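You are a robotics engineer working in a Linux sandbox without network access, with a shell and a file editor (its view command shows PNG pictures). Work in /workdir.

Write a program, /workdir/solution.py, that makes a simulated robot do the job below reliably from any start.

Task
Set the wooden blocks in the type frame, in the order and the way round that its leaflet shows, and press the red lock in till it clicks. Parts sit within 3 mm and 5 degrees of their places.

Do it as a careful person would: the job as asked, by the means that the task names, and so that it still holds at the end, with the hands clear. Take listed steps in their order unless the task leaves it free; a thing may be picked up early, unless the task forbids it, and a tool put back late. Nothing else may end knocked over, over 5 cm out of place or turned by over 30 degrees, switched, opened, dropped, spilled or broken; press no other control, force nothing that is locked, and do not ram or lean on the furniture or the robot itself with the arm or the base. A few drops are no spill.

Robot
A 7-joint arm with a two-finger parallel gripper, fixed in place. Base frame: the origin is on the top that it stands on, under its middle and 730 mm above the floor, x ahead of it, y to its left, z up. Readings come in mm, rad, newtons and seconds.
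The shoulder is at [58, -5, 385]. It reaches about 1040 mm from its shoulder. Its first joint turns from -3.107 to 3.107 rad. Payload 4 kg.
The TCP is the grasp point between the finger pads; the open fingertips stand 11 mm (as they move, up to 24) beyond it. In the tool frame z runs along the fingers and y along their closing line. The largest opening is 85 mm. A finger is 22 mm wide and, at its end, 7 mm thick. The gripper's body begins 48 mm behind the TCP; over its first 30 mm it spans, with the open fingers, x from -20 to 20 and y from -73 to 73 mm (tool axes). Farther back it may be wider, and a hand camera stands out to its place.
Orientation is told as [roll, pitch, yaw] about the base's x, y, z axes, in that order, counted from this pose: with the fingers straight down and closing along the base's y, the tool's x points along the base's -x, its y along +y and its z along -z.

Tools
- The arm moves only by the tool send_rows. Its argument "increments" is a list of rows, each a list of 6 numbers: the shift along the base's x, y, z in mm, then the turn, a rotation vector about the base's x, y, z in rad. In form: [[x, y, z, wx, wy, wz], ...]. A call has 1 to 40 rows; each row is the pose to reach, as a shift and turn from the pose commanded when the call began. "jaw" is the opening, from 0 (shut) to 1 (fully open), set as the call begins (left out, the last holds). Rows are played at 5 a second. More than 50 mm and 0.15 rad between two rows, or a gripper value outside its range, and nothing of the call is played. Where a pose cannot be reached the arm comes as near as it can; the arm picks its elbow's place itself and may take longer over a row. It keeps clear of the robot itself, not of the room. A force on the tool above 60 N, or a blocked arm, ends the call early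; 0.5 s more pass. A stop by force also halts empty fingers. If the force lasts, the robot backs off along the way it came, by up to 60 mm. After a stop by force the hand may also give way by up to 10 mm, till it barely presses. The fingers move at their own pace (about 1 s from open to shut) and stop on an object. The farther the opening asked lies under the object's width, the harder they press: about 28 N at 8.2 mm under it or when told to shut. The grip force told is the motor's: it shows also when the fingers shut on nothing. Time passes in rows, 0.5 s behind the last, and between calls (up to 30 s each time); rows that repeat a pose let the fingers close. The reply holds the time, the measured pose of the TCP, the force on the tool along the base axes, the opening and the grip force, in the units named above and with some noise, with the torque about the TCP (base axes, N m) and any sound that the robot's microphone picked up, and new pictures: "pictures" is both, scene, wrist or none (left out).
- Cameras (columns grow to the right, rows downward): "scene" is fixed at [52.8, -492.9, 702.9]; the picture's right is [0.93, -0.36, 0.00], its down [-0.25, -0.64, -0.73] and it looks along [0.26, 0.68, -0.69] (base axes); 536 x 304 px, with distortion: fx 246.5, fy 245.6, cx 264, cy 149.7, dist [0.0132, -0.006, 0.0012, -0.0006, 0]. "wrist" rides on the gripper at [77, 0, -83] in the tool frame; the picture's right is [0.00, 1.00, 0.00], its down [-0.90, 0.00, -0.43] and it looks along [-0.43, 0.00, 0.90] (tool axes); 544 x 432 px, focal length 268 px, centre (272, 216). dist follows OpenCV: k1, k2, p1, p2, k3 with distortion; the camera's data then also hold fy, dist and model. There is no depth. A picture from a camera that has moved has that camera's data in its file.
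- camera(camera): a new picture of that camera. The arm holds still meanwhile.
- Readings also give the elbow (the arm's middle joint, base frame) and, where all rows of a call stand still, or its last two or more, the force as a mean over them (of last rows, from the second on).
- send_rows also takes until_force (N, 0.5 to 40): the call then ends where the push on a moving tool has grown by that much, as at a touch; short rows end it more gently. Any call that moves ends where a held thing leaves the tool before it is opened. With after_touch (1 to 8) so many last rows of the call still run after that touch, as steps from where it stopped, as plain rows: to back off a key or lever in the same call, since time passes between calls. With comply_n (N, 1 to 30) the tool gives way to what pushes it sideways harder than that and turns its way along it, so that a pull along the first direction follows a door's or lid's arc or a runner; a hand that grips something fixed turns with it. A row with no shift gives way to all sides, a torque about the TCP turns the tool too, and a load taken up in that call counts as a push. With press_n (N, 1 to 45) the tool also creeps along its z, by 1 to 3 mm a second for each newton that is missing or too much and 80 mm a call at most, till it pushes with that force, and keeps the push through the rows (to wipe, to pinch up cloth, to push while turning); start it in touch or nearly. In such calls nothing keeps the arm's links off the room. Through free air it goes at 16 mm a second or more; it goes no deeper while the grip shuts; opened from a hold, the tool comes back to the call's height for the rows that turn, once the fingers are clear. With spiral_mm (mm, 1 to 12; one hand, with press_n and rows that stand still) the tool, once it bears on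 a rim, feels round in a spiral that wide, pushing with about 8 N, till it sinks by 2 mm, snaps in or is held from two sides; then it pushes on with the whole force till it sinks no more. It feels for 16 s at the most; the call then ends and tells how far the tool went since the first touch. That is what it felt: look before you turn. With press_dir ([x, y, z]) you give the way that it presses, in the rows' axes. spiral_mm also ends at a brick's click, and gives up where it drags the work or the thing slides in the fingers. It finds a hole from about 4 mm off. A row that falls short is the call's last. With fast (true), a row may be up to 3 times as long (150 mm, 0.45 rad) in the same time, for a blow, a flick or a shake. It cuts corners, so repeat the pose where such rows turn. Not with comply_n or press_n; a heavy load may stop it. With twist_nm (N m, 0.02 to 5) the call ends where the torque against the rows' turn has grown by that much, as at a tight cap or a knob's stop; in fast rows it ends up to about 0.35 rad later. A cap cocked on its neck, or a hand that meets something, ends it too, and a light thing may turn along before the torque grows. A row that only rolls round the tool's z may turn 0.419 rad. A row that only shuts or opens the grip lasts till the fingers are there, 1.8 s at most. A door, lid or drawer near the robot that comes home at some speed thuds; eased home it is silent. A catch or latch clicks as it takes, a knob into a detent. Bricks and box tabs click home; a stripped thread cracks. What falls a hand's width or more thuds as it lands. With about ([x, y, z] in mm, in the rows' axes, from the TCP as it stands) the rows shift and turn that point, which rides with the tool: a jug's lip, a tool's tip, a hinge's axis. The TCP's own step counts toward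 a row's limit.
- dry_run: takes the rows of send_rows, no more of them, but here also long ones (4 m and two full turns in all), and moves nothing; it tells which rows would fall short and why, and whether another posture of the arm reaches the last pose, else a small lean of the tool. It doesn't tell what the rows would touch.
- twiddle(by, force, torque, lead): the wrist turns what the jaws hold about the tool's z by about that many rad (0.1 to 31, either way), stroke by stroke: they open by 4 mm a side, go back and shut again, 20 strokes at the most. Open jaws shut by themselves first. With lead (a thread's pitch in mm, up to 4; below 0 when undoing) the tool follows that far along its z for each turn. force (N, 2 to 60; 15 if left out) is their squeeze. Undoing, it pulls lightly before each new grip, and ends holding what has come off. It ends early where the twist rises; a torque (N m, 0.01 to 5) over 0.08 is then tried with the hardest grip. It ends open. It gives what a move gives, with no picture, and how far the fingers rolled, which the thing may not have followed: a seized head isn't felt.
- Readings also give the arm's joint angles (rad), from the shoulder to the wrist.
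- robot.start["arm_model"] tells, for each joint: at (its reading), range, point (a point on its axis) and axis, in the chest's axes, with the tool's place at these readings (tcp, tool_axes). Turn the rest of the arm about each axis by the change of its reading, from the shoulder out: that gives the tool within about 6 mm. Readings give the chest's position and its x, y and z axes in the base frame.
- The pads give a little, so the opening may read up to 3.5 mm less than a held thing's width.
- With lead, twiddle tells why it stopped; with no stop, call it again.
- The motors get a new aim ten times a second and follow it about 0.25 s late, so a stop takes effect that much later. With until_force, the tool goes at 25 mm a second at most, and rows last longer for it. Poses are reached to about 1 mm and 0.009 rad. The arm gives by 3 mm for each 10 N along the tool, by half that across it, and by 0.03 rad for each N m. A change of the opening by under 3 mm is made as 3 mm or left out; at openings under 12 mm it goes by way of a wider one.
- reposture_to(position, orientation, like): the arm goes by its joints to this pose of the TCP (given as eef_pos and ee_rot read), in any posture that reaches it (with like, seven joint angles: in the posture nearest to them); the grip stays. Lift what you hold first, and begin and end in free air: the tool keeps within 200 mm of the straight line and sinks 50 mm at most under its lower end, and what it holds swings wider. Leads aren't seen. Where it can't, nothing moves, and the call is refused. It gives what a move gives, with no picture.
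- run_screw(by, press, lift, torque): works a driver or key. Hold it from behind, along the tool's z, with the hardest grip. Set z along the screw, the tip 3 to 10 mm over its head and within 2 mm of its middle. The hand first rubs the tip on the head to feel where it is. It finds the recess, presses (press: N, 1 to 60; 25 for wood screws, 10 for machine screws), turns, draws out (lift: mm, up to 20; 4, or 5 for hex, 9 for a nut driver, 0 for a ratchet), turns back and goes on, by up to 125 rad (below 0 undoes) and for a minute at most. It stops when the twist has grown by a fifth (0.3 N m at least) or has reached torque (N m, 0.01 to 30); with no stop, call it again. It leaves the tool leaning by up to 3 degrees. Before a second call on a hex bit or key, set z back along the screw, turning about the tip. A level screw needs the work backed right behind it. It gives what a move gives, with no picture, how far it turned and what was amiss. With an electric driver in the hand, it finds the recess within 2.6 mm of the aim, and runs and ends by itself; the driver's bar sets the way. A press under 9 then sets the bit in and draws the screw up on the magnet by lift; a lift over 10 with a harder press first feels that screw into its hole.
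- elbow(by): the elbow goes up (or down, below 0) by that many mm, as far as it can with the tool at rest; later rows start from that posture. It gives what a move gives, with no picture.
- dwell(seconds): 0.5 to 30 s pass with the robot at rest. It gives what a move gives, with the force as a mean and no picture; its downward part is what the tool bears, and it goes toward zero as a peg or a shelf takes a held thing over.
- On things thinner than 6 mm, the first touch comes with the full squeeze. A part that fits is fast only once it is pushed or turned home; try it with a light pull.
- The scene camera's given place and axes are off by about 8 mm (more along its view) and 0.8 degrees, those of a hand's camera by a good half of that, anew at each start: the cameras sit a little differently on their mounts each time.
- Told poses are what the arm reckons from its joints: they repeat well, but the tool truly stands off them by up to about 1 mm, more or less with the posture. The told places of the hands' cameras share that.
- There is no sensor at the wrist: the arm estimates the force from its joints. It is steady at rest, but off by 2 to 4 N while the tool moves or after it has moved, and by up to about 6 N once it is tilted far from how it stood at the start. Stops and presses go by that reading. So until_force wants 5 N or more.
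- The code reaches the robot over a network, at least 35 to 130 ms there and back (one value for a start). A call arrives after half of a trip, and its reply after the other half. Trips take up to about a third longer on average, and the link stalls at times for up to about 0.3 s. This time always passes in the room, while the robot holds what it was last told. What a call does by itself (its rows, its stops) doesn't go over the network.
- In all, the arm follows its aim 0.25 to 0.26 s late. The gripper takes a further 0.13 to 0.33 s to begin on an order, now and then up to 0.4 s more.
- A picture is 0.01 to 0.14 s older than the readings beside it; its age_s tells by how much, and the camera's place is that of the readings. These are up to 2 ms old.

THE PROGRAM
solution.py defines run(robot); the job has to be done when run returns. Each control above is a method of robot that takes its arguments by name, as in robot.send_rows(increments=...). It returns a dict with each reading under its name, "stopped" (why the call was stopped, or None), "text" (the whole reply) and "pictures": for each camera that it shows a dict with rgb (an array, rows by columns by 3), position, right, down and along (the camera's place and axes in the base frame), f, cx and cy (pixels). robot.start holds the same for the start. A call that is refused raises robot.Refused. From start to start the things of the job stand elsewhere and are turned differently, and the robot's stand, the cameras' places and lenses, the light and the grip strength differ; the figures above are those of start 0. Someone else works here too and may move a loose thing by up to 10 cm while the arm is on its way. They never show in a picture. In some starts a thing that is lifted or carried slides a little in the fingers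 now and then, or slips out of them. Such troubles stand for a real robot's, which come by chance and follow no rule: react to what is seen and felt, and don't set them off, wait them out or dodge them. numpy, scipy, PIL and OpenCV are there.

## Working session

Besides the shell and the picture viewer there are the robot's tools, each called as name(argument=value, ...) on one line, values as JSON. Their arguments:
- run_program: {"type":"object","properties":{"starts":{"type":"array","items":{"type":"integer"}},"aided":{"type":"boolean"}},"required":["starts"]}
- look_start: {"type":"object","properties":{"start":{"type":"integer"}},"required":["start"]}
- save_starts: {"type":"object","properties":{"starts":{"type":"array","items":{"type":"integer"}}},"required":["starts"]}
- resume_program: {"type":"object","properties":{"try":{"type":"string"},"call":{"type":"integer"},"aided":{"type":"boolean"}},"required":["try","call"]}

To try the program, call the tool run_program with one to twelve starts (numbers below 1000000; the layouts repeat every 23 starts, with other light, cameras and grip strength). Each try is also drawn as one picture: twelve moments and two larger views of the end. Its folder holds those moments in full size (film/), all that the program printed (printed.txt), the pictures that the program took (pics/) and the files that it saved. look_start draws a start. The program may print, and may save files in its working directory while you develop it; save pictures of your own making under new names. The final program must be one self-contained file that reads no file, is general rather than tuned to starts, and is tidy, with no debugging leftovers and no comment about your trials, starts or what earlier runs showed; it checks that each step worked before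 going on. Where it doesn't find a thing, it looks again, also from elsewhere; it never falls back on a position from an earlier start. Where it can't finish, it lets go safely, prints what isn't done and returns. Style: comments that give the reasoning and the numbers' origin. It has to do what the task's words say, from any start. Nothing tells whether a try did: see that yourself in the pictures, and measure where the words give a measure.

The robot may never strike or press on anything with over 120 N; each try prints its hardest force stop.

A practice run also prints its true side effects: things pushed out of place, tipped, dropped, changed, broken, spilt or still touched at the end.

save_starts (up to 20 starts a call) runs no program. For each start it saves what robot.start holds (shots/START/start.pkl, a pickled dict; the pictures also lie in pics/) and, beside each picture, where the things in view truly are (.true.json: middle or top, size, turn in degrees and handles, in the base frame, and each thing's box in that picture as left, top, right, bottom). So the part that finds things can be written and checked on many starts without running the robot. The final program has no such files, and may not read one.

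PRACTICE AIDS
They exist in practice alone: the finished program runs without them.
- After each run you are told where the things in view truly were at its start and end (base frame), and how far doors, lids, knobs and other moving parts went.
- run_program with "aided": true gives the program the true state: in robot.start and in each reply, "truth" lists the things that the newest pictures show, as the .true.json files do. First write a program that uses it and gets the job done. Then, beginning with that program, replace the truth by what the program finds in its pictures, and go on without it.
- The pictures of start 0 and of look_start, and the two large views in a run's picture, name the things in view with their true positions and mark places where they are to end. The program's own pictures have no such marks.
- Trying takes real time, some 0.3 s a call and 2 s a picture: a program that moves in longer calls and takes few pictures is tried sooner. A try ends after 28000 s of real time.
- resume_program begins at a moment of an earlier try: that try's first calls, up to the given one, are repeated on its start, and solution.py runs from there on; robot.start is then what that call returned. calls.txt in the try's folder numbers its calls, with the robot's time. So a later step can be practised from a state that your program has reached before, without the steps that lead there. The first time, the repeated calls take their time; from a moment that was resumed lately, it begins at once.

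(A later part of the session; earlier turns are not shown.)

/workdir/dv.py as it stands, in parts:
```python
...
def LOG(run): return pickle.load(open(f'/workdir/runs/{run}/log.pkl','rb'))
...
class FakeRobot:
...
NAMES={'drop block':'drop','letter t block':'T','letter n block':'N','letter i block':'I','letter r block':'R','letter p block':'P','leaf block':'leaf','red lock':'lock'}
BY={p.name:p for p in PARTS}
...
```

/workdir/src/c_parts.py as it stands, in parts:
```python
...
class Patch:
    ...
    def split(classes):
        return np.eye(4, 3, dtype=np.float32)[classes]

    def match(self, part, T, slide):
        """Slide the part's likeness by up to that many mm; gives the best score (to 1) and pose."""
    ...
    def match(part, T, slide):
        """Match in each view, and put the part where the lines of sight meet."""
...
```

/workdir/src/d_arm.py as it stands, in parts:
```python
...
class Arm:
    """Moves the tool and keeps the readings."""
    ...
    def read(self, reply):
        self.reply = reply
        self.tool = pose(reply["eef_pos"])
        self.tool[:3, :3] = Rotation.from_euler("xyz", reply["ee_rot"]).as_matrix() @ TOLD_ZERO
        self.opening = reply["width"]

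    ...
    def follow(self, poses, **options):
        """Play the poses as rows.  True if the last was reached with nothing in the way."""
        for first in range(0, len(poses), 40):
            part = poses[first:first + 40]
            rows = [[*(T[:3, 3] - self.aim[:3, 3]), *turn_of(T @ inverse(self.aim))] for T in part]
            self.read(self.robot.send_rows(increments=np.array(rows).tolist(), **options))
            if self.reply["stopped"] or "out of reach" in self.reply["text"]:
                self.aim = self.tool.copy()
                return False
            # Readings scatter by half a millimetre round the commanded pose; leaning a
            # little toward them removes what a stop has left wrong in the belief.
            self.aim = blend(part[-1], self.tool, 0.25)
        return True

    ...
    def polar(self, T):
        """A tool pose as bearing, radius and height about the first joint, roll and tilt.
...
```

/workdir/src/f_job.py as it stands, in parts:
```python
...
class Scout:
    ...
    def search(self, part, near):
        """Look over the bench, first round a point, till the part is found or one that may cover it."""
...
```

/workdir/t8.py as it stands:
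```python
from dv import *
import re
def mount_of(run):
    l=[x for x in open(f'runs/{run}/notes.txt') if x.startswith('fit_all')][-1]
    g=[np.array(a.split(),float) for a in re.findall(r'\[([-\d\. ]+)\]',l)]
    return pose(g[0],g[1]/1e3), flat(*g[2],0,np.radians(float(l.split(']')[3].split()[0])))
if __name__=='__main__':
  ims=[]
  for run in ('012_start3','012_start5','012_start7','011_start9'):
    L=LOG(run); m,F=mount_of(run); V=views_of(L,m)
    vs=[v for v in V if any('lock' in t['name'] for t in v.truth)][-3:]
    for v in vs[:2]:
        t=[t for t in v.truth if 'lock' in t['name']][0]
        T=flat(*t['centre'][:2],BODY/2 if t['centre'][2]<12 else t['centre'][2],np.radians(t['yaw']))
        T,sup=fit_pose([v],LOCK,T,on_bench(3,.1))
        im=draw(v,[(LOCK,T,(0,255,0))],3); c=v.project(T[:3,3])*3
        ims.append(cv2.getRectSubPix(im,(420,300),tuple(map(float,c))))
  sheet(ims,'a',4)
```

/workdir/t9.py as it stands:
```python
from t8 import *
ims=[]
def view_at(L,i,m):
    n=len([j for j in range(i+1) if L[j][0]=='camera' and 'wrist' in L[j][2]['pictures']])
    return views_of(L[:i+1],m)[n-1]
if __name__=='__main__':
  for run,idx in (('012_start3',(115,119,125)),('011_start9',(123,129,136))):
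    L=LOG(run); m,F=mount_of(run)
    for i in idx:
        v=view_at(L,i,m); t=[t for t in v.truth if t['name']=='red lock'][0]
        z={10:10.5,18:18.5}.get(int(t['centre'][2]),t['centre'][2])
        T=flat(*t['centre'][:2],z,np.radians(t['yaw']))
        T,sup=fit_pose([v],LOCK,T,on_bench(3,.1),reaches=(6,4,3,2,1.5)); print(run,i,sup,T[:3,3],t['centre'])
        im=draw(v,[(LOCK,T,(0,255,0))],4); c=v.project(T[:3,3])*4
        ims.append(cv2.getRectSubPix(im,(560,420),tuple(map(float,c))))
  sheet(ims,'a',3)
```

run_program(starts=[26,28,32,34], aided=true)

```text
start 26: the program ran to its end; ended at 227 s after 119 calls; force stops 0; side effects: none; picture: runs/014_start26/film.png
truly, at the start (base frame, mm): drop block middle [358.0, 434.0, 12.0], turned -107.0 degrees; letter t block middle [93.0, 319.0, 12.0], turned 85.0 degrees; letter n block middle [183.0, 452.0, 12.0], turned 132.0 degrees; letter i block middle [585.0, 315.0, 12.0], turned -43.0 degrees; letter r block middle [468.0, 182.0, 12.0], turned -139.0 degrees; letter p block middle [571.0, 477.0, 12.0], turned -126.0 degrees; leaf block middle [475.0, 484.0, 12.0], turned 122.0 degrees; red lock middle [282.0, 404.0, 10.0], turned 67.0 degrees; type leaflet middle [454.0, 16.0, 133.0], turned -175.0 degrees
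truly, at the end (base frame, mm): drop block middle [456.0, 315.0, 20.0], turned -180.0 degrees; letter t block middle [427.0, 315.0, 20.0], turned -180.0 degrees; letter n block middle [317.0, 390.0, 24.0], turned 68.0 degrees; letter i block middle [585.0, 315.0, 12.0], turned -43.0 degrees; letter r block middle [468.0, 182.0, 12.0], turned -139.0 degrees; letter p block middle [571.0, 477.0, 12.0], turned -126.0 degrees; leaf block middle [475.0, 484.0, 12.0], turned 122.0 degrees; red lock middle [280.0, 404.0, 10.0], turned 67.0 degrees; type leaflet middle [454.0, 16.0, 133.0], turned -175.0 degrees
Not done: row 1 steps farther than a row can; nothing moved.  The lock is not pressed in; blocks not set: N, I, R, P, leaf.

start 28: the program ran to its end; ended at 306 s after 187 calls; force stops 0; side effects: none; picture: runs/014_start28/film.png
truly, at the start (base frame, mm): drop block middle [703.0, 283.0, 12.0], turned -144.0 degrees; letter t block middle [390.0, 351.0, 12.0], turned -73.0 degrees; letter n block middle [426.0, 98.0, 12.0], turned -47.0 degrees; letter i block middle [197.0, 95.0, 12.0], turned -102.0 degrees; letter r block middle [582.0, 105.0, 12.0], turned -136.0 degrees; letter p block middle [505.0, 90.0, 12.0], turned 47.0 degrees; leaf block middle [247.0, 184.0, 12.0], turned -111.0 degrees; red lock middle [619.0, 347.0, 10.0], turned -138.0 degrees
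truly, at the end (base frame, mm): drop block middle [290.0, 57.0, 20.0], turned 45.0 degrees; letter t block middle [311.0, 78.0, 20.0], turned 45.0 degrees; letter n block middle [339.0, 111.0, 25.0], turned 26.0 degrees; letter i block middle [197.0, 95.0, 12.0], turned -102.0 degrees; letter r block middle [582.0, 105.0, 12.0], turned -136.0 degrees; letter p block middle [505.0, 90.0, 12.0], turned 47.0 degrees; leaf block middle [247.0, 184.0, 12.0], turned -111.0 degrees; red lock middle [619.0, 347.0, 10.0], turned -138.0 degrees; blue ink middle [156.0, -247.0, 14.0], turned 65.0 degrees; green tape middle [81.0, -194.0, 10.0], turned 45.0 degrees
Not done: there is no free place to look from.  The lock is not pressed in; blocks not set: N, I, R, P, leaf.

start 32: the program ran to its end; ended at 187 s after 105 calls; force stops 0; side effects: none; picture: runs/014_start32/film.png
truly, at the start (base frame, mm): drop block middle [218.0, 402.0, 12.0], turned 94.0 degrees; letter t block middle [79.0, 436.0, 12.0], turned 164.0 degrees; letter n block middle [416.0, 405.0, 12.0], turned 171.0 degrees; letter i block middle [306.0, 435.0, 12.0], turned 118.0 degrees; letter r block middle [303.0, 198.0, 12.0], turned 100.0 degrees; letter p block middle [380.0, 197.0, 12.0], turned 22.0 degrees; leaf block middle [634.0, 419.0, 12.0], turned -72.0 degrees; red lock middle [197.0, 461.0, 10.0], turned -84.0 degrees; scrap tray middle [-105.0, 315.0, 13.0], turned 180.0 degrees; long clamp bar middle [-290.0, 455.0, 5.0], turned -178.0 degrees
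truly, at the end (base frame, mm): drop block middle [455.0, 315.0, 20.0], turned 180.0 degrees; letter t block middle [595.0, 279.0, 12.0], turned -53.0 degrees; letter n block middle [416.0, 405.0, 12.0], turned 171.0 degrees; letter i block middle [306.0, 435.0, 12.0], turned 118.0 degrees; letter r block middle [303.0, 198.0, 12.0], turned 100.0 degrees; letter p block middle [380.0, 197.0, 12.0], turned 22.0 degrees; leaf block middle [634.0, 419.0, 12.0], turned -72.0 degrees; red lock middle [197.0, 461.0, 10.0], turned -84.0 degrees; green tape middle [780.0, 345.0, 10.0], turned 180.0 degrees; type leaflet middle [450.0, 31.0, 133.0], turned 174.0 degrees
truly, parts that move: kit box inner wall turns from 90 (shut) to 0 (open) degrees: 0 at the start, 0 to 0 on the way, 0 at the end; kit box right front ear turns from 90 (shut) to 0 (open) degrees: -0 at the start, -0 to -0 on the way, -0 at the end; kit box front wall turns from 90 (shut) to 0 (open) degrees: -0 at the start, -0 to -0 on the way, -0 at the end; kit box wall top turns from 90 (shut) to 0 (open) degrees: -0 at the start, -0 to -0 on the way, -0 at the end
Not done: too many attempts failed.  The lock is not pressed in; blocks not set: T, N, I, R, P, leaf.

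start 34: the program ran to its end; ended at 594 s after 340 calls; force stops 0; side effects: none; picture: runs/014_start34/film.png
truly, at the start (base frame, mm): drop block middle [595.0, 392.0, 12.0], turned 25.0 degrees; letter t block middle [707.0, 275.0, 12.0], turned 66.0 degrees; letter n block middle [561.0, 12.0, 12.0], turned -89.0 degrees; letter i block middle [289.0, 151.0, 12.0], turned 33.0 degrees; letter r block middle [602.0, 232.0, 12.0], turned 116.0 degrees; letter p block middle [391.0, -157.0, 12.0], turned 120.0 degrees; leaf block middle [452.0, -43.0, 12.0], turned -36.0 degrees; red lock middle [591.0, 87.0, 10.0], turned 175.0 degrees; type leaflet middle [276.0, 388.0, 133.0], turned 39.0 degrees
truly, at the end (base frame, mm): drop block middle [325.0, 21.0, 20.0], turned 45.0 degrees; letter t block middle [346.0, 41.0, 20.0], turned 45.0 degrees; letter n block middle [371.0, 66.0, 20.0], turned 45.0 degrees; letter i block middle [391.0, 87.0, 20.0], turned 45.0 degrees; letter r block middle [411.0, 107.0, 20.0], turned 45.0 degrees; letter p block middle [436.0, 133.0, 20.0], turned 45.0 degrees; leaf block middle [464.0, 160.0, 20.0], turned 46.0 degrees; red lock middle [489.0, 185.0, 18.0], turned -135.0 degrees; type leaflet middle [276.0, 388.0, 133.0], turned 39.0 degrees; scrap tray middle [721.0, 417.0, 13.0], turned 45.0 degrees
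```

```bash
cd /workdir; export OMP_NUM_THREADS=1 OPENBLAS_NUM_THREADS=1; cat > rep.py <<'E'
from dv import *
import re
def report(run,first=0,last=9999,verbose=False):
    L=LOG(run); cur=0; tr={}; prev=None; seen=0
    for line in open(f'runs/{run}/notes.txt'):
        line=line.rstrip(); m=re.match(r'\s+#(\d+)',line)
        if m:
            cur=int(m.group(1))
            for t in L[cur][2].get('truth') or []: tr[NAMES.get(t['name'],t['name'])]=t
            if not(first<=cur<=last): continue
            if verbose or ('stopped' in line and 'changed by as much' not in line) or 'out of reach' in line: print(line[:150])
            continue
        if not(first<=cur<=last): continue
        if not verbose and re.match(r'(fit |frame|slid|recognise|stock|fit_all|down 0 \[ *[\d.]+ +-?[\d.]+ +-?[01]\.|in hand (0\.[789]|1)\S* \[ *\S+ +\S+ +-?0\.)',line): continue
        w=[x for x in re.split(r'\s+',line) if x in BY]
        ex=''
        if w and re.search('EXAMINE|FOUND|FORGET|TAKE|fit ',line) and w[0] in tr:
            t=tr[w[0]]; ex=' <true %s y%.0f t%.0f>'%(np.array(t['centre']).astype(int),t['yaw'],t.get('tilt',0))
        if line.startswith('TAKE'): line=' '.join(line.split()[:6])
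        s=re.sub(r'\s+',' ',line)[:140]+ex
        if s==prev: seen+=1; continue
        if seen: print('   (x%d)'%seen); seen=0
        prev=s; print(cur,s)
    if seen: print('   (x%d)'%seen)
if __name__=='__main__':
    a=sys.argv[1:]
    if len(a)>1 and a[1].isdigit(): report(a[0],int(a[1]),int(a[2]),len(a)>3)
    else:
        for r in a: print('==',r); report(r)
E
python3 rep.py 014_start26 014_start32 014_start28| cut -c1-170
```

```text
== 014_start26
11 TAKE drop axis 1 cost 0.3 <true [358 434  12] y-107 t0>
20 INJECTED DROP drop
20 LOST drop
30  FOUND drop <true [424 327  26] y-162 t15>
30 EXAMINE [421.41 335.3 10.5 ] 3 T 0.28 [416.46 343.16 22.22] [-0.41 0.91 -0.07] -7.63 <true [ 93 319  12] y85 t0>
30 TAKE drop axis 0 cost 0.3 <true [424 327  26] y-162 t15>
   #36 t=87 4  [426.8, 316.5, 77.0] F [2.8, -1.1, 0.1] w 16.6 ['stopped in row 4: the held thing left the tool; the commanded pose is now the measured
36 LOST drop
46 EXAMINE [419.74 334.3 10.5 ] 3 drop 0.72 [423.28 326.82 26.59] [-0.08 -0.26 0.96] 8.99 <true [422 325  26] y-161 t14>
46 TAKE drop axis 1 cost 0.3 <true [422 325  26] y-161 t14>
52 SET DOWN drop [419.05 416.3 10.5 ] [0. 0. 1.]
54 in hand 0.92 [-0.19 0.54 -2.24] [-0.07 -0.05 -0.05]
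57 TAKE drop axis 1 cost 0.3 <true [420 416  12] y-179 t0>
74  FOUND T <true [ 93 319  12] y85 t0>
74 TAKE T axis 1 cost 0.3 <true [ 93 319  12] y85 t0>
83 INJECTED DROP T
83 LOST T
93 EXAMINE [366.9 333.99 10.5 ] 3 T 0.82 [358.97 334.62 27.85] [ 0.09 -0.33 0.94] 8.41 <true [359 333  28] y167 t19>
93 TAKE T axis 1 cost 0.3 <true [359 333  28] y167 t19>
108 TAKE N axis 1 cost 0.3 <true [183 452  12] y132 t0>
   #115 t=223 16  [320.2, 377.3, 75.3] F [-1.2, 0.0, 0.6] w 40.0 ['stopped in row 12: the held thing left the tool; the commanded pose is now the meas
115 LOST N
== 014_start32
11 TAKE drop axis 1 cost 0.3 <true [218 402  12] y94 t0>
13  FORGET drop 0.11 0.0 <true [140 378  12] y92 t0>
13  FOUND drop <true [140 378  12] y92 t0>
13 TAKE drop axis 1 cost 0.3 <true [140 378  12] y92 t0>
28 TAKE T axis 1 cost 0.3 <true [ 79 436  12] y164 t0>
37 INJECTED DROP T
37 LOST T
47 EXAMINE [400.65 332.12 10.5 ] 3 T 0.94 [403.93 322.68 29.06] [0.97 0.21 0.09] 7.77 <true [404 323  30] y90 t85>
47 TAKE T axis 1 cost 7.8 <true [404 323  30] y90 t85>
53 SET DOWN T [599.52 274.82 10.5 ] [0. 0. 1.]
55 in hand 0.76 [ -0.65 0.18 -10.71] [153.65 128.76 5.41]
58 TAKE T axis 1 cost 0.3 <true [595 279  12] y-53 t0>
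60  MISTAKEN T <true [595 279  12] y-53 t0>
60 TAKE T axis 1 cost 0.3 <true [595 279  12] y-53 t0>
   #61 t=147 24 {'jaw': 0.75} [596.3, 276.7, 74.1] F [1.5, 0.9, 1.0] w 63.9 ['out of reach, approached as far as the arm can: row 16 (row 16: joint 7 
   #62 t=148 9 {'jaw': 0.75} [596.7, 276.6, 74.6] F [1.5, 1.0, 1.5] w 63.9 ['out of reach, approached as far as the arm can: row 1 (row 1: joint 7 at 
   #63 t=149 9 {'jaw': 0.75} [596.5, 276.8, 74.4] F [1.4, 1.0, 1.6] w 63.9 ['out of reach, approached as far as the arm can: row 1 (row 1: joint 7 at 
   #64 t=150 9 {'jaw': 0.75} [596.5, 276.8, 74.4] F [1.4, 1.0, 1.7] w 63.9 ['out of reach, approached as far as the arm can: row 1 (row 1: joint 7 at 
   #65 t=151 9 {'jaw': 0.75} [596.5, 276.8, 74.4] F [1.4, 1.0, 1.7] w 63.9 ['out of reach, approached as far as the arm can: row 1 (row 1: joint 7 at 
   #66 t=152 9 {'jaw': 0.75} [596.5, 276.8, 74.4] F [1.5, 0.9, 1.6] w 63.9 ['out of reach, approached as far as the arm can: row 1 (row 1: joint 7 at 
   #67 t=153 9 {'jaw': 0.75} [596.5, 276.8, 74.4] F [1.4, 0.9, 1.6] w 63.9 ['out of reach, approached as far as the arm can: row 1 (row 1: joint 7 at 
   #68 t=154 9 {'jaw': 0.75} [596.5, 276.8, 74.4] F [1.4, 1.0, 1.7] w 63.9 ['out of reach, approached as far as the arm can: row 1 (row 1: joint 7 at 
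   #69 t=154 9 {'jaw': 0.75} [596.5, 276.8, 74.4] F [1.6, 0.9, 1.8] w 63.9 ['out of reach, approached as far as the arm can: row 1 (row 1: joint 7 at 
   #70 t=155 9 {'jaw': 0.75} [596.5, 276.8, 74.4] F [1.4, 1.0, 1.7] w 63.9 ['out of reach, approached as far as the arm can: row 1 (row 1: joint 7 at 
   #71 t=156 9 {'jaw': 0.75} [596.5, 276.8, 74.4] F [1.5, 1.0, 1.7] w 63.9 ['out of reach, approached as far as the arm can: row 1 (row 1: joint 7 at 
   #72 t=157 9 {'jaw': 0.75} [596.5, 276.8, 74.4] F [1.4, 0.9, 1.8] w 63.9 ['out of reach, approached as far as the arm can: row 1 (row 1: joint 7 at 
   #73 t=158 9 {'jaw': 0.75} [596.5, 276.8, 74.4] F [1.4, 1.0, 1.8] w 63.9 ['out of reach, approached as far as the arm can: row 1 (row 1: joint 7 at 
   #74 t=159 9 {'jaw': 0.75} [596.5, 276.8, 74.4] F [1.5, 0.9, 1.8] w 63.9 ['out of reach, approached as far as the arm can: row 1 (row 1: joint 7 at 
   #75 t=160 9 {'jaw': 0.75} [596.5, 276.8, 74.4] F [1.5, 1.0, 1.7] w 63.9 ['out of reach, approached as far as the arm can: row 1 (row 1: joint 7 at 
   #76 t=161 9 {'jaw': 0.75} [596.5, 276.8, 74.4] F [1.4, 0.9, 1.7] w 63.9 ['out of reach, approached as far as the arm can: row 1 (row 1: joint 7 at 
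   #77 t=162 9 {'jaw': 0.75} [596.5, 276.8, 74.4] F [1.4, 0.9, 1.8] w 63.9 ['out of reach, approached as far as the arm can: row 1 (row 1: joint 7 at 
   #78 t=162 9 {'jaw': 0.75} [596.5, 276.8, 74.4] F [1.5, 0.8, 1.8] w 63.9 ['out of reach, approached as far as the arm can: row 1 (row 1: joint 7 at 
   #79 t=163 9 {'jaw': 0.75} [596.5, 276.8, 74.4] F [1.6, 0.9, 1.9] w 63.9 ['out of reach, approached as far as the arm can: row 1 (row 1: joint 7 at 
   #80 t=164 9 {'jaw': 0.75} [596.5, 276.8, 74.4] F [1.5, 0.9, 1.7] w 63.9 ['out of reach, approached as far as the arm can: row 1 (row 1: joint 7 at 
   #81 t=165 9 {'jaw': 0.75} [596.5, 276.8, 74.4] F [1.6, 0.9, 1.7] w 63.9 ['out of reach, approached as far as the arm can: row 1 (row 1: joint 7 at 
   #82 t=166 9 {'jaw': 0.75} [596.5, 276.8, 74.4] F [1.5, 0.9, 1.7] w 63.9 ['out of reach, approached as far as the arm can: row 1 (row 1: joint 7 at 
   #83 t=167 9 {'jaw': 0.75} [596.5, 276.8, 74.4] F [1.5, 0.9, 1.7] w 63.9 ['out of reach, approached as far as the arm can: row 1 (row 1: joint 7 at 
   #84 t=168 9 {'jaw': 0.75} [596.5, 276.8, 74.4] F [1.5, 1.0, 1.6] w 63.9 ['out of reach, approached as far as the arm can: row 1 (row 1: joint 7 at 
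   #85 t=169 9 {'jaw': 0.75} [596.5, 276.8, 74.4] F [1.6, 0.9, 1.6] w 63.9 ['out of reach, approached as far as the arm can: row 1 (row 1: joint 7 at 
   #86 t=170 9 {'jaw': 0.75} [596.5, 276.8, 74.4] F [1.6, 1.0, 1.5] w 63.9 ['out of reach, approached as far as the arm can: row 1 (row 1: joint 7 at 
   #87 t=171 9 {'jaw': 0.75} [596.5, 276.8, 74.4] F [1.4, 1.0, 1.5] w 63.9 ['out of reach, approached as far as the arm can: row 1 (row 1: joint 7 at 
   #88 t=172 9 {'jaw': 0.75} [596.5, 276.8, 74.4] F [1.6, 1.0, 1.5] w 63.9 ['out of reach, approached as far as the arm can: row 1 (row 1: joint 7 at 
   #89 t=172 9 {'jaw': 0.75} [596.5, 276.8, 74.4] F [1.5, 1.1, 1.7] w 63.9 ['out of reach, approached as far as the arm can: row 1 (row 1: joint 7 at 
   #90 t=173 9 {'jaw': 0.75} [596.5, 276.8, 74.4] F [1.5, 1.0, 1.7] w 63.9 ['out of reach, approached as far as the arm can: row 1 (row 1: joint 7 at 
   #91 t=174 9 {'jaw': 0.75} [596.5, 276.8, 74.4] F [1.5, 1.0, 1.6] w 63.9 ['out of reach, approached as far as the arm can: row 1 (row 1: joint 7 at 
   #92 t=175 9 {'jaw': 0.75} [596.5, 276.8, 74.4] F [1.5, 1.1, 1.6] w 63.9 ['out of reach, approached as far as the arm can: row 1 (row 1: joint 7 at 
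   #93 t=176 9 {'jaw': 0.75} [596.5, 276.8, 74.4] F [1.5, 1.1, 1.7] w 63.9 ['out of reach, approached as far as the arm can: row 1 (row 1: joint 7 at 
   #94 t=177 9 {'jaw': 0.75} [596.5, 276.7, 74.4] F [1.5, 1.0, 1.6] w 63.9 ['out of reach, approached as far as the arm can: row 1 (row 1: joint 7 at 
   #95 t=178 9 {'jaw': 0.75} [596.5, 276.8, 74.4] F [1.5, 1.1, 1.6] w 63.9 ['out of reach, approached as far as the arm can: row 1 (row 1: joint 7 at 
   #96 t=179 9 {'jaw': 0.75} [596.5, 276.8, 74.4] F [1.5, 1.1, 1.6] w 63.9 ['out of reach, approached as far as the arm can: row 1 (row 1: joint 7 at 
   #97 t=180 9 {'jaw': 0.75} [596.5, 276.8, 74.4] F [1.6, 1.2, 1.6] w 63.9 ['out of reach, approached as far as the arm can: row 1 (row 1: joint 7 at 
   #98 t=180 9 {'jaw': 0.75} [596.5, 276.8, 74.4] F [1.5, 1.0, 1.5] w 63.9 ['out of reach, approached as far as the arm can: row 1 (row 1: joint 7 at 
   #99 t=181 9 {'jaw': 0.75} [596.5, 276.8, 74.4] F [1.5, 1.0, 1.6] w 63.9 ['out of reach, approached as far as the arm can: row 1 (row 1: joint 7 at 
   #100 t=182 9 {'jaw': 0.75} [596.5, 276.8, 74.4] F [1.4, 1.0, 1.5] w 63.9 ['out of reach, approached as far as the arm can: row 1 (row 1: joint 7 at
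   #101 t=183 9 {'jaw': 0.75} [596.5, 276.8, 74.4] F [1.5, 1.0, 1.5] w 63.9 ['out of reach, approached as far as the arm can: row 1 (row 1: joint 7 at
   #102 t=184 9 {'jaw': 0.75} [596.5, 276.8, 74.4] F [1.5, 0.9, 1.6] w 63.9 ['out of reach, approached as far as the arm can: row 1 (row 1: joint 7 at
   #103 t=185 9 {'jaw': 0.75} [596.5, 276.8, 74.4] F [1.5, 1.0, 1.6] w 63.9 ['out of reach, approached as far as the arm can: row 1 (row 1: joint 7 at
   #104 t=186 9 {'jaw': 0.75} [596.5, 276.8, 74.4] F [1.6, 1.0, 1.5] w 63.9 ['out of reach, approached as far as the arm can: row 1 (row 1: joint 7 at
   (x43)
== 014_start28
18 TAKE drop axis 0 cost -1.2 <true [703 283  12] y-144 t0>
24 SET DOWN drop [626.49 251.32 10.5 ] [0. 0. 1.]
29 TAKE drop axis 1 cost 2.7 <true [624 252  12] y45 t0>
38 INJECTED DROP drop
38 LOST drop
48 EXAMINE [323.98 76.73 10.5 ] 3 drop 0.8 [322.49 72.64 25.32] [-0.02 -0.25 0.97] 8.68 <true [322  73  26] y45 t16>
48 TAKE drop axis 1 cost 2.7 <true [322  73  26] y45 t16>
63 TAKE T axis 1 cost 0.3 <true [390 351  12] y-73 t0>
65  FORGET T 0.13 0.0 <true [390 420  12] y-74 t0>
65  FOUND T <true [390 420  12] y-74 t0>
65 TAKE T axis 1 cost 0.3 <true [390 420  12] y-74 t0>
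74 INJECTED DROP T
74 LOST T
84 EXAMINE [340.13 117.05 10.5 ] 3 T 0.84 [337.02 108.52 23.97] [-0.11 0.2 0.97] 7.03 <true [337 108  25] y16 t12>
84 TAKE T axis 0 cost -1.2 <true [337 108  25] y16 t12>
90 SET DOWN T [386.17 10.81 10.5 ] [0. 0. 1.]
95 TAKE T axis 1 cost 0.3 <true [386  11  12] y45 t0>
110 TAKE N axis 1 cost 0.3 <true [426  98  12] y-47 t0>
119 INJECTED DROP N
119 LOST N
   #128 t=260 14 {'jaw': 1.0} [346.6, 24.7, 169.8] F [-1.1, -1.5, -1.0] w 84.8 ['out of reach, approached as far as the arm can: row 12 (row 12: joint
   #129 t=261 3 {'jaw': 1.0} [344.4, 25.8, 170.0] F [0.4, -0.2, -0.1] w 84.8 ['out of reach, approached as far as the arm can: row 1 (row 1: joint 6, 
   #130 t=262 5 {'jaw': 1.0} [339.6, 32.2, 169.8] F [-0.8, 0.7, -2.0] w 84.8 ['out of reach, approached as far as the arm can: row 1 (row 1: joint 6, 
   #131 t=263 4 {'jaw': 1.0} [339.6, 32.3, 169.8] F [-0.1, 0.1, -2.1] w 84.8 ['out of reach, approached as far as the arm can: row 1 (row 1: joint 6, 
   #132 t=263 4 {'jaw': 1.0} [340.7, 32.4, 170.1] F [-0.2, -1.5, -1.8] w 84.8 ['out of reach, approached as far as the arm can: row 1 (row 1: joint 6,
   #133 t=264 4 {'jaw': 1.0} [340.7, 33.5, 170.8] F [-0.6, -1.7, -1.3] w 84.8 ['out of reach, approached as far as the arm can: row 1 (row 1: joint 6,
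   #134 t=265 6 {'jaw': 1.0} [340.8, 35.4, 170.9] F [-1.5, -1.2, -0.9] w 84.8 ['out of reach, approached as far as the arm can: row 1 (row 1: joint 6,
   #135 t=266 7 {'jaw': 1.0} [340.7, 35.3, 170.8] F [-1.7, 0.1, -0.9] w 84.8 ['out of reach, approached as far as the arm can: row 1 (row 1: joint 6, 
   #136 t=266 7 {'jaw': 1.0} [341.4, 35.3, 170.8] F [-2.1, -0.2, -1.0] w 84.8 ['out of reach, approached as far as the arm can: row 1 (row 1: joint 6,
   #137 t=267 7 {'jaw': 1.0} [342.4, 35.3, 171.0] F [-1.4, 0.1, -0.9] w 84.8 ['out of reach, approached as far as the arm can: row 1 (row 1: joint 6, 
   #138 t=268 4 {'jaw': 1.0} [342.3, 34.2, 170.7] F [-0.8, 0.4, -0.5] w 84.8 ['out of reach, approached as far as the arm can: row 1 (row 1: joint 6, 
   #139 t=269 5 {'jaw': 1.0} [337.4, 26.4, 171.6] F [-1.9, 0.6, -0.9] w 84.8 ['out of reach, approached as far as the arm can: row 1 (row 1: joint 6, 
   #140 t=270 6 {'jaw': 1.0} [338.2, 25.2, 171.6] F [-2.0, 0.8, -1.5] w 84.8 ['out of reach, approached as far as the arm can: row 1 (row 1: joint 6, 
   #141 t=270 7 {'jaw': 1.0} [330.8, 41.1, 171.6] F [-0.5, -0.9, -1.3] w 84.8 ['out of reach, approached as far as the arm can: row 1 (row 1: joint 6,
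   #142 t=271 6 {'jaw': 1.0} [331.6, 37.1, 171.2] F [-0.9, 0.3, -1.9] w 84.8 ['out of reach, approached as far as the arm can: row 1 (row 1: joint 6, 
   #143 t=272 5 {'jaw': 1.0} [332.2, 34.9, 171.6] F [-0.4, 0.7, -0.8] w 84.8 ['out of reach, approached as far as the arm can: row 1 (row 1: joint 6, 
   #144 t=273 8 {'jaw': 1.0} [332.7, 34.0, 171.2] F [0.4, 0.2, -0.6] w 84.8 ['out of reach, approached as far as the arm can: row 1 (row 1: joint 6, 7
   #145 t=273 8 {'jaw': 1.0} [333.8, 30.7, 172.4] F [-1.1, 0.5, -0.7] w 84.8 ['out of reach, approached as far as the arm can: row 1 (row 1: joint 6, 
   #146 t=274 8 {'jaw': 1.0} [334.0, 34.9, 172.0] F [-0.4, 0.5, -1.4] w 84.8 ['out of reach, approached as far as the arm can: row 1 (row 1: joint 6, 
   #147 t=275 8 {'jaw': 1.0} [334.0, 36.1, 172.0] F [-1.1, 0.5, -1.5] w 84.8 ['out of reach, approached as far as the arm can: row 1 (row 1: joint 6, 
   #148 t=276 10 {'jaw': 1.0} [334.9, 36.1, 171.9] F [-1.1, 0.1, -2.2] w 84.8 ['out of reach, approached as far as the arm can: row 1 (row 1: joint 6,
   #149 t=276 10 {'jaw': 1.0} [335.9, 36.1, 171.9] F [-2.0, -0.8, -2.5] w 84.8 ['out of reach, approached as far as the arm can: row 1 (row 1: joint 6
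   #150 t=277 8 {'jaw': 1.0} [337.6, 35.4, 173.2] F [-1.5, -0.2, -0.3] w 84.8 ['out of reach, approached as far as the arm can: row 1 (row 1: joint 6,
   #151 t=278 8 {'jaw': 1.0} [338.5, 34.0, 172.6] F [-0.9, -0.7, -0.1] w 84.8 ['out of reach, approached as far as the arm can: row 1 (row 1: joint 6,
   #152 t=279 6 {'jaw': 1.0} [339.2, 30.8, 172.5] F [-0.2, -0.7, -1.1] w 84.8 ['out of reach, approached as far as the arm can: row 1 (row 1: joint 6,
   #153 t=279 12 {'jaw': 1.0} [340.4, 31.8, 172.4] F [-0.6, -0.2, -0.7] w 84.8 ['out of reach, approached as far as the arm can: row 1 (row 1: joint 6
   #154 t=280 10 {'jaw': 1.0} [340.5, 31.8, 172.5] F [-0.7, -0.1, -0.6] w 84.8 ['out of reach, approached as far as the arm can: row 1 (row 1: joint 6
   #155 t=281 8 {'jaw': 1.0} [340.9, 26.8, 172.5] F [-0.9, 0.8, -1.4] w 84.8 ['out of reach, approached as far as the arm can: row 1 (row 1: joint 6, 
   #156 t=282 9 {'jaw': 1.0} [341.7, 23.6, 172.5] F [0.4, 1.4, -1.0] w 84.8 ['out of reach, approached as far as the arm can: row 1 (row 1: joint 6, 7
   #157 t=282 10 {'jaw': 1.0} [341.9, 25.4, 172.3] F [0.2, -0.1, 0.0] w 84.8 ['out of reach, approached as far as the arm can: row 1 (row 1: joint 6, 
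   #158 t=283 10 {'jaw': 1.0} [337.7, -1.2, 172.5] F [-1.1, 1.1, -0.2] w 84.8 ['out of reach, approached as far as the arm can: row 2 (row 2: joint 6,
   #159 t=284 9 {'jaw': 1.0} [339.2, -1.9, 173.4] F [0.4, 0.8, -0.8] w 84.8 ['out of reach, approached as far as the arm can: row 1 (row 1: joint 6, 7
   #160 t=285 7 {'jaw': 1.0} [334.9, -12.2, 173.4] F [-0.4, -0.1, 0.1] w 84.8 ['out of reach, approached as far as the arm can: row 1 (row 1: joint 6,
   #161 t=286 9 {'jaw': 1.0} [334.1, -18.9, 173.2] F [-2.4, 0.6, 0.4] w 84.8 ['out of reach, approached as far as the arm can: row 1 (row 1: joint 6, 
   #162 t=286 12 {'jaw': 1.0} [335.2, -19.0, 173.0] F [-2.5, 0.1, -0.3] w 84.8 ['out of reach, approached as far as the arm can: row 1 (row 1: joint 6
   #163 t=287 10 {'jaw': 1.0} [335.7, -24.0, 172.9] F [-1.6, -0.4, -0.3] w 84.8 ['out of reach, approached as far as the arm can: row 1 (row 1: joint 
   #164 t=288 12 {'jaw': 1.0} [336.1, -12.8, 172.8] F [-2.0, -0.4, -1.0] w 84.8 ['out of reach, approached as far as the arm can: row 1 (row 1: joint 
   #165 t=289 14 {'jaw': 1.0} [336.7, -10.2, 172.8] F [-1.2, -0.8, -0.8] w 84.8 ['out of reach, approached as far as the arm can: row 1 (row 1: joint 
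   #166 t=290 17 {'jaw': 1.0} [338.0, -6.3, 173.0] F [-0.7, -0.4, 0.0] w 84.8 ['out of reach, approached as far as the arm can: row 1 (row 1: joint 6,
   #167 t=290 12 {'jaw': 1.0} [338.8, -6.5, 173.1] F [-2.1, 0.2, -1.2] w 84.8 ['out of reach, approached as far as the arm can: row 1 (row 1: joint 6,
   #168 t=291 15 {'jaw': 1.0} [339.7, -5.5, 172.9] F [-1.5, -0.2, -1.0] w 84.8 ['out of reach, approached as far as the arm can: row 1 (row 1: joint 6
   #169 t=292 17 {'jaw': 1.0} [340.6, -3.5, 172.8] F [-0.8, -0.3, -0.9] w 84.8 ['out of reach, approached as far as the arm can: row 1 (row 1: joint 6
   #170 t=293 19 {'jaw': 1.0} [341.8, -1.4, 173.0] F [-1.7, -0.4, -2.0] w 84.8 ['out of reach, approached as far as the arm can: row 1 (row 1: joint 6
   #171 t=294 14 {'jaw': 1.0} [343.0, -1.4, 173.0] F [-2.0, -0.8, -1.3] w 84.8 ['out of reach, approached as far as the arm can: row 1 (row 1: joint 6
   #172 t=294 14 {'jaw': 1.0} [344.2, -1.6, 173.3] F [-1.6, 0.6, -1.1] w 84.8 ['out of reach, approached as far as the arm can: row 1 (row 1: joint 6,
   #173 t=295 14 {'jaw': 1.0} [345.3, -1.7, 173.2] F [-0.8, 0.5, -1.2] w 84.8 ['out of reach, approached as far as the arm can: row 1 (row 1: joint 6,
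   #174 t=296 14 {'jaw': 1.0} [346.3, -1.6, 173.2] F [-0.4, -0.2, -0.4] w 84.8 ['out of reach, approached as far as the arm can: row 1 (row 1: joint 6
   #175 t=296 15 {'jaw': 1.0} [347.4, -0.8, 174.2] F [-0.8, 0.5, -1.4] w 84.8 ['out of reach, approached as far as the arm can: row 1 (row 1: joint 6,
   #176 t=297 16 {'jaw': 1.0} [348.1, -0.3, 173.9] F [-2.1, 0.0, -1.2] w 84.8 ['out of reach, approached as far as the arm can: row 1 (row 1: joint 6,
   #177 t=298 18 {'jaw': 1.0} [349.1, 0.8, 173.6] F [-1.6, 0.2, -1.4] w 84.8 ['out of reach, approached as far as the arm can: row 1 (row 1: joint 6, 
   #178 t=299 19 {'jaw': 1.0} [350.1, 2.0, 173.5] F [-1.3, -1.3, -0.5] w 84.8 ['out of reach, approached as far as the arm can: row 1 (row 1: joint 6,
   #179 t=300 21 {'jaw': 1.0} [351.4, 3.7, 173.6] F [-1.8, -1.3, -1.5] w 84.8 ['out of reach, approached as far as the arm can: row 1 (row 1: joint 6,
   #180 t=300 16 {'jaw': 1.0} [352.4, 3.8, 173.6] F [-2.2, -0.5, -1.5] w 84.8 ['out of reach, approached as far as the arm can: row 1 (row 1: joint 6,
   #181 t=301 17 {'jaw': 1.0} [353.2, 3.8, 173.3] F [-0.5, -0.8, 0.0] w 84.8 ['out of reach, approached as far as the arm can: row 1 (row 1: joint 6, 
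   #182 t=302 17 {'jaw': 1.0} [354.2, 3.8, 173.4] F [-0.4, -0.9, -0.2] w 84.8 ['out of reach, approached as far as the arm can: row 1 (row 1: joint 6,
   #183 t=303 18 {'jaw': 1.0} [355.7, 3.7, 173.7] F [-1.5, -0.5, -0.3] w 84.8 ['out of reach, approached as far as the arm can: row 1 (row 1: joint 6,
   #184 t=304 19 {'jaw': 1.0} [356.6, 4.7, 173.8] F [-1.3, -0.5, -0.8] w 84.8 ['out of reach, approached as far as the arm can: row 1 (row 1: joint 6,
   #185 t=304 20 {'jaw': 1.0} [357.9, 5.4, 173.6] F [-1.5, -0.5, -0.5] w 84.8 ['out of reach, approached as far as the arm can: row 1 (row 1: joint 6,
   #186 t=305 22 {'jaw': 1.0} [358.5, 6.3, 174.1] F [-1.0, -1.3, -0.3] w 84.8 ['out of reach, approached as far as the arm can: row 1 (row 1: joint 6,
   #187 t=306 24 {'jaw': 1.0} [359.7, 6.6, 174.6] F [-1.5, -0.4, -0.2] w 84.8 ['out of reach, approached as far as the arm can: row 1 (row 1: joint 6,
```

```bash
cd /workdir; export OMP_NUM_THREADS=1 OPENBLAS_NUM_THREADS=1; python3 - <<'E'
s=open('rep.py').read()
s=s.replace("if verbose or ('stopped' in line and 'changed by as much' not in line) or 'out of reach' in line: print(line[:150])",
"""if verbose: print(line[:150])
            elif ('stopped' in line and 'changed by as much' not in line and 'left the tool' not in line) or 'out of reach' in line:
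                stops+=1
                if stops<4: print(line[:190])""").replace("prev=None; seen=0","prev=None; seen=0; stops=0")
open('rep.py','w').write(s)
E
cat > t10.py <<'E'
from t9 import *
def joints(run,a,b):
    L=LOG(run); arm=Arm(FakeRobot(L[0][2]))
    for i in range(a,min(b,len(L))):
        n,k,r=L[i]
        if n!='camera':
            arm.read(r); print(i,len(k.get('increments',[])),arm.polar(arm.tool),'J',np.array(r['joint angles']),'E',np.array(r['elbow']).astype(int),[l[:170] for l in r['text'].split('\n') if 'reach' in l])
if __name__=='__main__':
  joints('014_start32',52,62); print(); joints('014_start28',117,130); print(); joints('014_start26',114,120)
E
python3 t10.py; tail -5 runs/014_start26/calls.txt | cut -c1-300
```

```text
52 1 [  0.77 464.16  49.     1.96  -0.23   0.29] J [ 1.17  0.92  0.36  2.12  0.3  -0.15  1.44] E [196 307 639] []
53 3 [  0.76 464.24  83.1    1.97  -0.23   0.29] J [ 1.16  0.82  0.35  2.13  0.33 -0.07  1.45] E [190 280 670] []
54 36 [  0.5  599.71  62.8   -1.28  -0.01  -1.18] J [ 0.83  1.46 -0.33  1.13 -1.66 -1.56  0.53] E [347 304 432] []
56 16 [  0.5  600.18  37.6   -1.28  -0.01  -1.33] J [ 0.9   1.61 -0.27  0.96 -1.65 -1.64  0.54] E [326 325 368] []
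57 1 [  0.51 600.63  38.    -1.29  -0.01  -1.33] J [ 0.9   1.62 -0.26  0.94 -1.65 -1.65  0.55] E [324 326 364] []
58 2 [  0.51 598.91  71.    -1.29  -0.02  -1.33] J [ 0.89  1.55 -0.27  1.02 -1.66 -1.66  0.55] E [328 324 396] []
59 11 [  0.47 605.46  74.5   -1.25  -0.    -0.01] J [ 0.09  1.26 -0.91  1.2  -2.14 -1.12  1.3 ] E [458  29 516] []
61 24 [  0.48 603.38  74.1    0.64   0.    -0.01] J [-0.02  1.54 -1.46  1.22 -1.64 -1.47  3.06] E [480 -18 406] ['out of reach, approached as far as the arm can: row 16 (row 16: joint 7 at its end (1 is at the shoulder); short by 1.0 mm and 0.105 rad)']

117 11 [  0.35 310.7   74.4    0.19   0.    -0.  ] J [ 0.8   0.82  0.63  2.33  1.76 -0.46 -1.58] E [281 219 668] []
118 1 [  0.4  300.63  74.8    0.26   0.     0.  ] J [ 0.82  0.81  0.59  2.36  1.72 -0.42 -1.46] E [272 220 674] []
119 1 [  0.4  300.49  74.6    0.26   0.     0.  ] J [ 0.82  0.81  0.59  2.36  1.72 -0.42 -1.46] E [272 220 674] []
120 1 [  0.4  300.45  74.5    0.26   0.     0.  ] J [ 0.82  0.81  0.59  2.36  1.72 -0.42 -1.46] E [272 220 674] []
121 1 [  0.4  300.65  94.8    0.26   0.    -0.  ] J [ 0.86  0.75  0.65  2.36  1.87 -0.45 -1.59] E [253 215 689] []
122 6 [  0.41 340.91 170.7    1.01  -0.     0.  ] J [ 0.98  0.58  0.78  2.2   2.44 -0.63 -1.41] E [195 190 735] []
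124 6 [  0.13 299.95 169.8    2.    -0.     0.  ] J [ 0.56  0.46  0.56  2.32  2.59 -0.48 -0.56] E [225  96 759] []
126 17 [ -0.07 241.69 169.9   -0.     0.    -0.01] J [ 0.76  0.57  1.17  2.51  2.14 -0.64 -1.98] E [235 154 734] []
128 14 [  0.09 287.76 169.8   -1.58   0.     0.  ] J [ 0.86  1.66  2.17  2.37  1.96 -2.05 -3.06] E [346 306 339] ['out of reach, approached as far as the arm can: row 12 (row 12: joint 6, 7 at its end (1 is at the shoulder); short by 7.0 mm and 0.122 rad)']
129 3 [  0.09 285.67 170.    -1.59   0.     0.  ] J [ 0.86  1.66  2.17  2.38  1.96 -2.05 -3.06] E [345 307 341] ['out of reach, approached as far as the arm can: row 1 (row 1: joint 6, 7 at its end (1 is at the shoulder); short by 20.0 mm and 0.052 rad)']

114 4 [  1.3  468.81  75.5    1.01   0.     0.  ] J [ 1.    0.93 -0.47  1.77  0.68  0.62  0.43] E [246 278 638] []
115 16 [  0.97 458.29  75.3   -0.11   0.    -0.  ] J [ 0.86  0.85 -0.15  1.82  0.24  0.49 -0.32] E [270 236 661] []
116 1 [  0.97 458.49  75.5   -0.12   0.    -0.  ] J [ 0.86  0.85 -0.15  1.82  0.24  0.48 -0.32] E [270 236 661] []
117 1 [  0.97 458.63  96.2   -0.12   0.    -0.  ] J [ 0.85  0.81 -0.16  1.82  0.23  0.53 -0.31] E [264 225 676] []
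118 2 [  0.97 458.13 146.1   -0.11   0.    -0.  ] J [ 0.83  0.71 -0.2   1.8   0.2   0.65 -0.29] E [247 198 704] []
114 220.6 s send_rows
115 223.4 s send_rows
116 224.8 s send_rows
117 225.5 s send_rows
118 226.5 s send_rows
```

```bash
cd /workdir; export OMP_NUM_THREADS=1 OPENBLAS_NUM_THREADS=1; cat > t11.py <<'E'
from t10 import *
import os
for run in sorted(os.listdir('runs')):
    if run[:3] not in ('012','013','014'): continue
    L=LOG(run); J=np.array([r['joint angles'] for n,k,r in L if 'joint angles' in r])
    print(run,'max|j3| %.2f max|j5| %.2f min j6 %.2f max|j7| %.2f'%(abs(J[:,2]).max(),abs(J[:,4]).max(),J[:,5].min(),abs(J[:,6]).max()))
E
python3 t11.py; python3 -c "
from t10 import *
joints('014_start28',95,118)" | cut -c1-130
```

```text
012_start0 max|j3| 0.61 max|j5| 1.46 min j6 -0.13 max|j7| 2.39
012_start1 max|j3| 0.16 max|j5| 0.10 min j6 1.11 max|j7| 2.45
012_start10 max|j3| 0.11 max|j5| 0.06 min j6 1.03 max|j7| 2.00
012_start3 max|j3| 1.03 max|j5| 1.14 min j6 0.00 max|j7| 2.07
012_start5 max|j3| 0.72 max|j5| 0.94 min j6 -0.34 max|j7| 2.19
012_start7 max|j3| 1.35 max|j5| 1.99 min j6 -0.21 max|j7| 2.70
013_start0 max|j3| 0.81 max|j5| 1.08 min j6 -0.20 max|j7| 2.39
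013_start1 max|j3| 0.95 max|j5| 1.18 min j6 -0.18 max|j7| 2.45
013_start10 max|j3| 1.28 max|j5| 1.76 min j6 -0.18 max|j7| 2.44
013_start11 max|j3| 1.46 max|j5| 1.22 min j6 -0.26 max|j7| 2.35
013_start2 max|j3| 0.92 max|j5| 1.06 min j6 -0.34 max|j7| 1.99
013_start3 max|j3| 1.11 max|j5| 0.81 min j6 0.01 max|j7| 2.00
013_start4 max|j3| 0.65 max|j5| 0.72 min j6 -0.15 max|j7| 2.42
013_start6 max|j3| 0.86 max|j5| 1.70 min j6 -0.22 max|j7| 2.10
013_start8 max|j3| 0.57 max|j5| 1.17 min j6 -0.14 max|j7| 2.40
014_start26 max|j3| 0.69 max|j5| 0.76 min j6 -0.17 max|j7| 2.43
014_start28 max|j3| 2.19 max|j5| 2.59 min j6 -2.06 max|j7| 3.07
014_start32 max|j3| 1.68 max|j5| 2.14 min j6 -1.66 max|j7| 3.06
014_start34 max|j3| 1.25 max|j5| 1.05 min j6 -0.50 max|j7| 1.98
95 2 [  0.04 323.31  72.1    2.32   0.     0.2 ] J [ 0.1   0.77 -0.13  2.39  2.03  0.28  0.14] E [351  25 688] []
96 13 [  0.03 326.38  74.4    0.75   0.    -0.  ] J [ 0.56  0.87  0.76  2.28  1.8  -0.57 -1.07] E [339 166 651] []
98 1 [  0.03 325.77  58.3    0.75   0.    -0.  ] J [ 0.55  0.92  0.73  2.28  1.71 -0.57 -0.99] E [351 168 636] []
99 9 [  0.03 326.95  32.8    0.75  -0.     0.  ] J [ 0.52  0.99  0.68  2.27  1.58 -0.55 -0.9 ] E [369 170 613] []
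100 1 [  0.03 326.85  33.     0.75  -0.     0.  ] J [ 0.52  0.99  0.68  2.27  1.58 -0.55 -0.9 ] E [369 170 613] []
101 4 [  0.03 326.56  75.6    0.75  -0.     0.  ] J [ 0.56  0.87  0.75  2.28  1.81 -0.56 -1.09] E [336 167 653] []
102 4 [  0.31 267.65  75.     0.48   0.    -0.  ] J [ 0.78  0.83  0.67  2.47  1.5  -0.48 -0.99] E [286 215 667] []
104 6 [  0.31 269.48  54.1    0.48   0.    -0.  ] J [ 0.78  0.91  0.66  2.46  1.37 -0.52 -0.88] E [304 229 640] []
105 1 [  0.31 269.23  53.9    0.48   0.    -0.  ] J [ 0.78  0.91  0.66  2.46  1.36 -0.52 -0.88] E [304 230 640] []
106 10 [  0.31 268.84  40.7    0.48  -0.     0.  ] J [ 0.79  0.96  0.65  2.46  1.29 -0.54 -0.84] E [310 240 622] []
107 5 [  0.3  263.27  40.8    0.49  -0.     0.  ] J [ 0.78  0.97  0.66  2.47  1.27 -0.56 -0.8 ] E [313 239 619] []
108 1 [  0.3  263.24  40.8    0.49   0.    -0.  ] J [ 0.77  0.97  0.67  2.48  1.26 -0.57 -0.78] E [315 239 619] []
109 2 [  0.3  263.41  75.9    0.49  -0.    -0.  ] J [ 0.77  0.82  0.66  2.48  1.48 -0.46 -0.96] E [288 209 668] []
111 13 [  0.26 379.73  75.4   -1.08  -0.     0.  ] J [ 0.88  0.98  0.92  2.11  1.89 -0.77 -3.06] E [292 266 615] []
113 1 [  0.26 379.02  58.2   -1.08  -0.     0.  ] J [ 0.85  1.01  0.88  2.11  1.84 -0.74 -3.02] E [302 265 603] []
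114 9 [  0.26 378.55  32.4   -1.08  -0.     0.  ] J [ 0.83  1.07  0.83  2.1   1.75 -0.71 -2.96] E [316 268 583] []
115 1 [  0.27 378.73  32.6   -1.08   0.    -0.  ] J [ 0.83  1.06  0.82  2.11  1.74 -0.7  -2.95] E [315 268 585] []
116 4 [  0.26 378.06  74.9   -1.08   0.    -0.  ] J [ 0.87  0.97  0.9   2.12  1.89 -0.74 -3.05] E [292 262 619] []
117 11 [  0.35 310.7   74.4    0.19   0.    -0.  ] J [ 0.8   0.82  0.63  2.33  1.76 -0.46 -1.58] E [281 219 668] []
```

```bash
cd /workdir; cat src/*.py > solution.py; cat >> solution.py <<'E'

np.set_printoptions(precision=2,suppress=True,linewidth=200)
def run(robot):
    r=robot.start
    def show(t,r): print(t,'t=%.1f'%r['clock'],r['eef_pos'],np.array(r['joint angles']),r['elbow'],r.get('stopped'),[l[:200] for l in r['text'].split('\n') if l.split(':')[0] not in ('clock','eef_pos','ee_rot','force','mean force','wrist_torque','width','grasp_force','joint angles','elbow','chest position','chest axes')])
    show('start',r)
    x,y,z=r['eef_pos']; b=np.arctan2(y,x-60)
    try:
        r=robot.reposture_to(position=r['eef_pos'],orientation=r['ee_rot'],like=[b,0.5,0,2.2,0,0.4,1.0]); show('rep',r)
    except robot.Refused as e: print('refused',e)
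E
```

```text
(no output)
```

resume_program(try="014_start28", call=122, aided=true)

```text
start 28: the program ran to its end; ended at 260 s after 1 calls; force stops 0; side effects: none; picture: runs/015_start28/film.png
truly, at the start (base frame, mm): drop block middle [703.0, 283.0, 12.0], turned -144.0 degrees; letter t block middle [390.0, 351.0, 12.0], turned -73.0 degrees; letter n block middle [426.0, 98.0, 12.0], turned -47.0 degrees; letter i block middle [197.0, 95.0, 12.0], turned -102.0 degrees; letter r block middle [582.0, 105.0, 12.0], turned -136.0 degrees; letter p block middle [505.0, 90.0, 12.0], turned 47.0 degrees; leaf block middle [247.0, 184.0, 12.0], turned -111.0 degrees; red lock middle [619.0, 347.0, 10.0], turned -138.0 degrees
truly, at the end (base frame, mm): drop block middle [290.0, 57.0, 20.0], turned 45.0 degrees; letter t block middle [311.0, 78.0, 20.0], turned 45.0 degrees; letter n block middle [339.0, 111.0, 25.0], turned 26.0 degrees; letter i block middle [197.0, 95.0, 12.0], turned -102.0 degrees; letter r block middle [582.0, 105.0, 12.0], turned -136.0 degrees; letter p block middle [505.0, 90.0, 12.0], turned 47.0 degrees; leaf block middle [247.0, 184.0, 12.0], turned -111.0 degrees; red lock middle [619.0, 347.0, 10.0], turned -138.0 degrees; type leaflet middle [204.0, 465.0, 133.0], turned 40.0 degrees
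start t=250.0 [372.1, 137.5, 170.5] [ 0.98  0.58  0.78  2.2   2.44 -0.63 -1.41] [195.0, 189.9, 735.0] None ["joints allow a turn about the tool's z of: [2.094, -5.061]"]
rep t=259.5 [372.2, 137.4, 171.0] [ 0.38  0.48 -0.05  2.18  0.05  0.48  0.96] [242.0, 66.1, 759.0] None []
```

```bash
cd /workdir; ls runs/015_start28/film; python3 - <<'E'
import cv2
im=cv2.imread('/workdir/runs/015_start28/film.png'); cv2.imwrite('/workdir/tmp/a.png',im[:600])
E
```

```text
00_0s.png
01_15s.png
02_46s.png
03_71s.png
04_84s.png
05_103s.png
06_119s.png
07_149s.png
08_172s.png
09_197s.png
10_235s.png
11_260s.png
```

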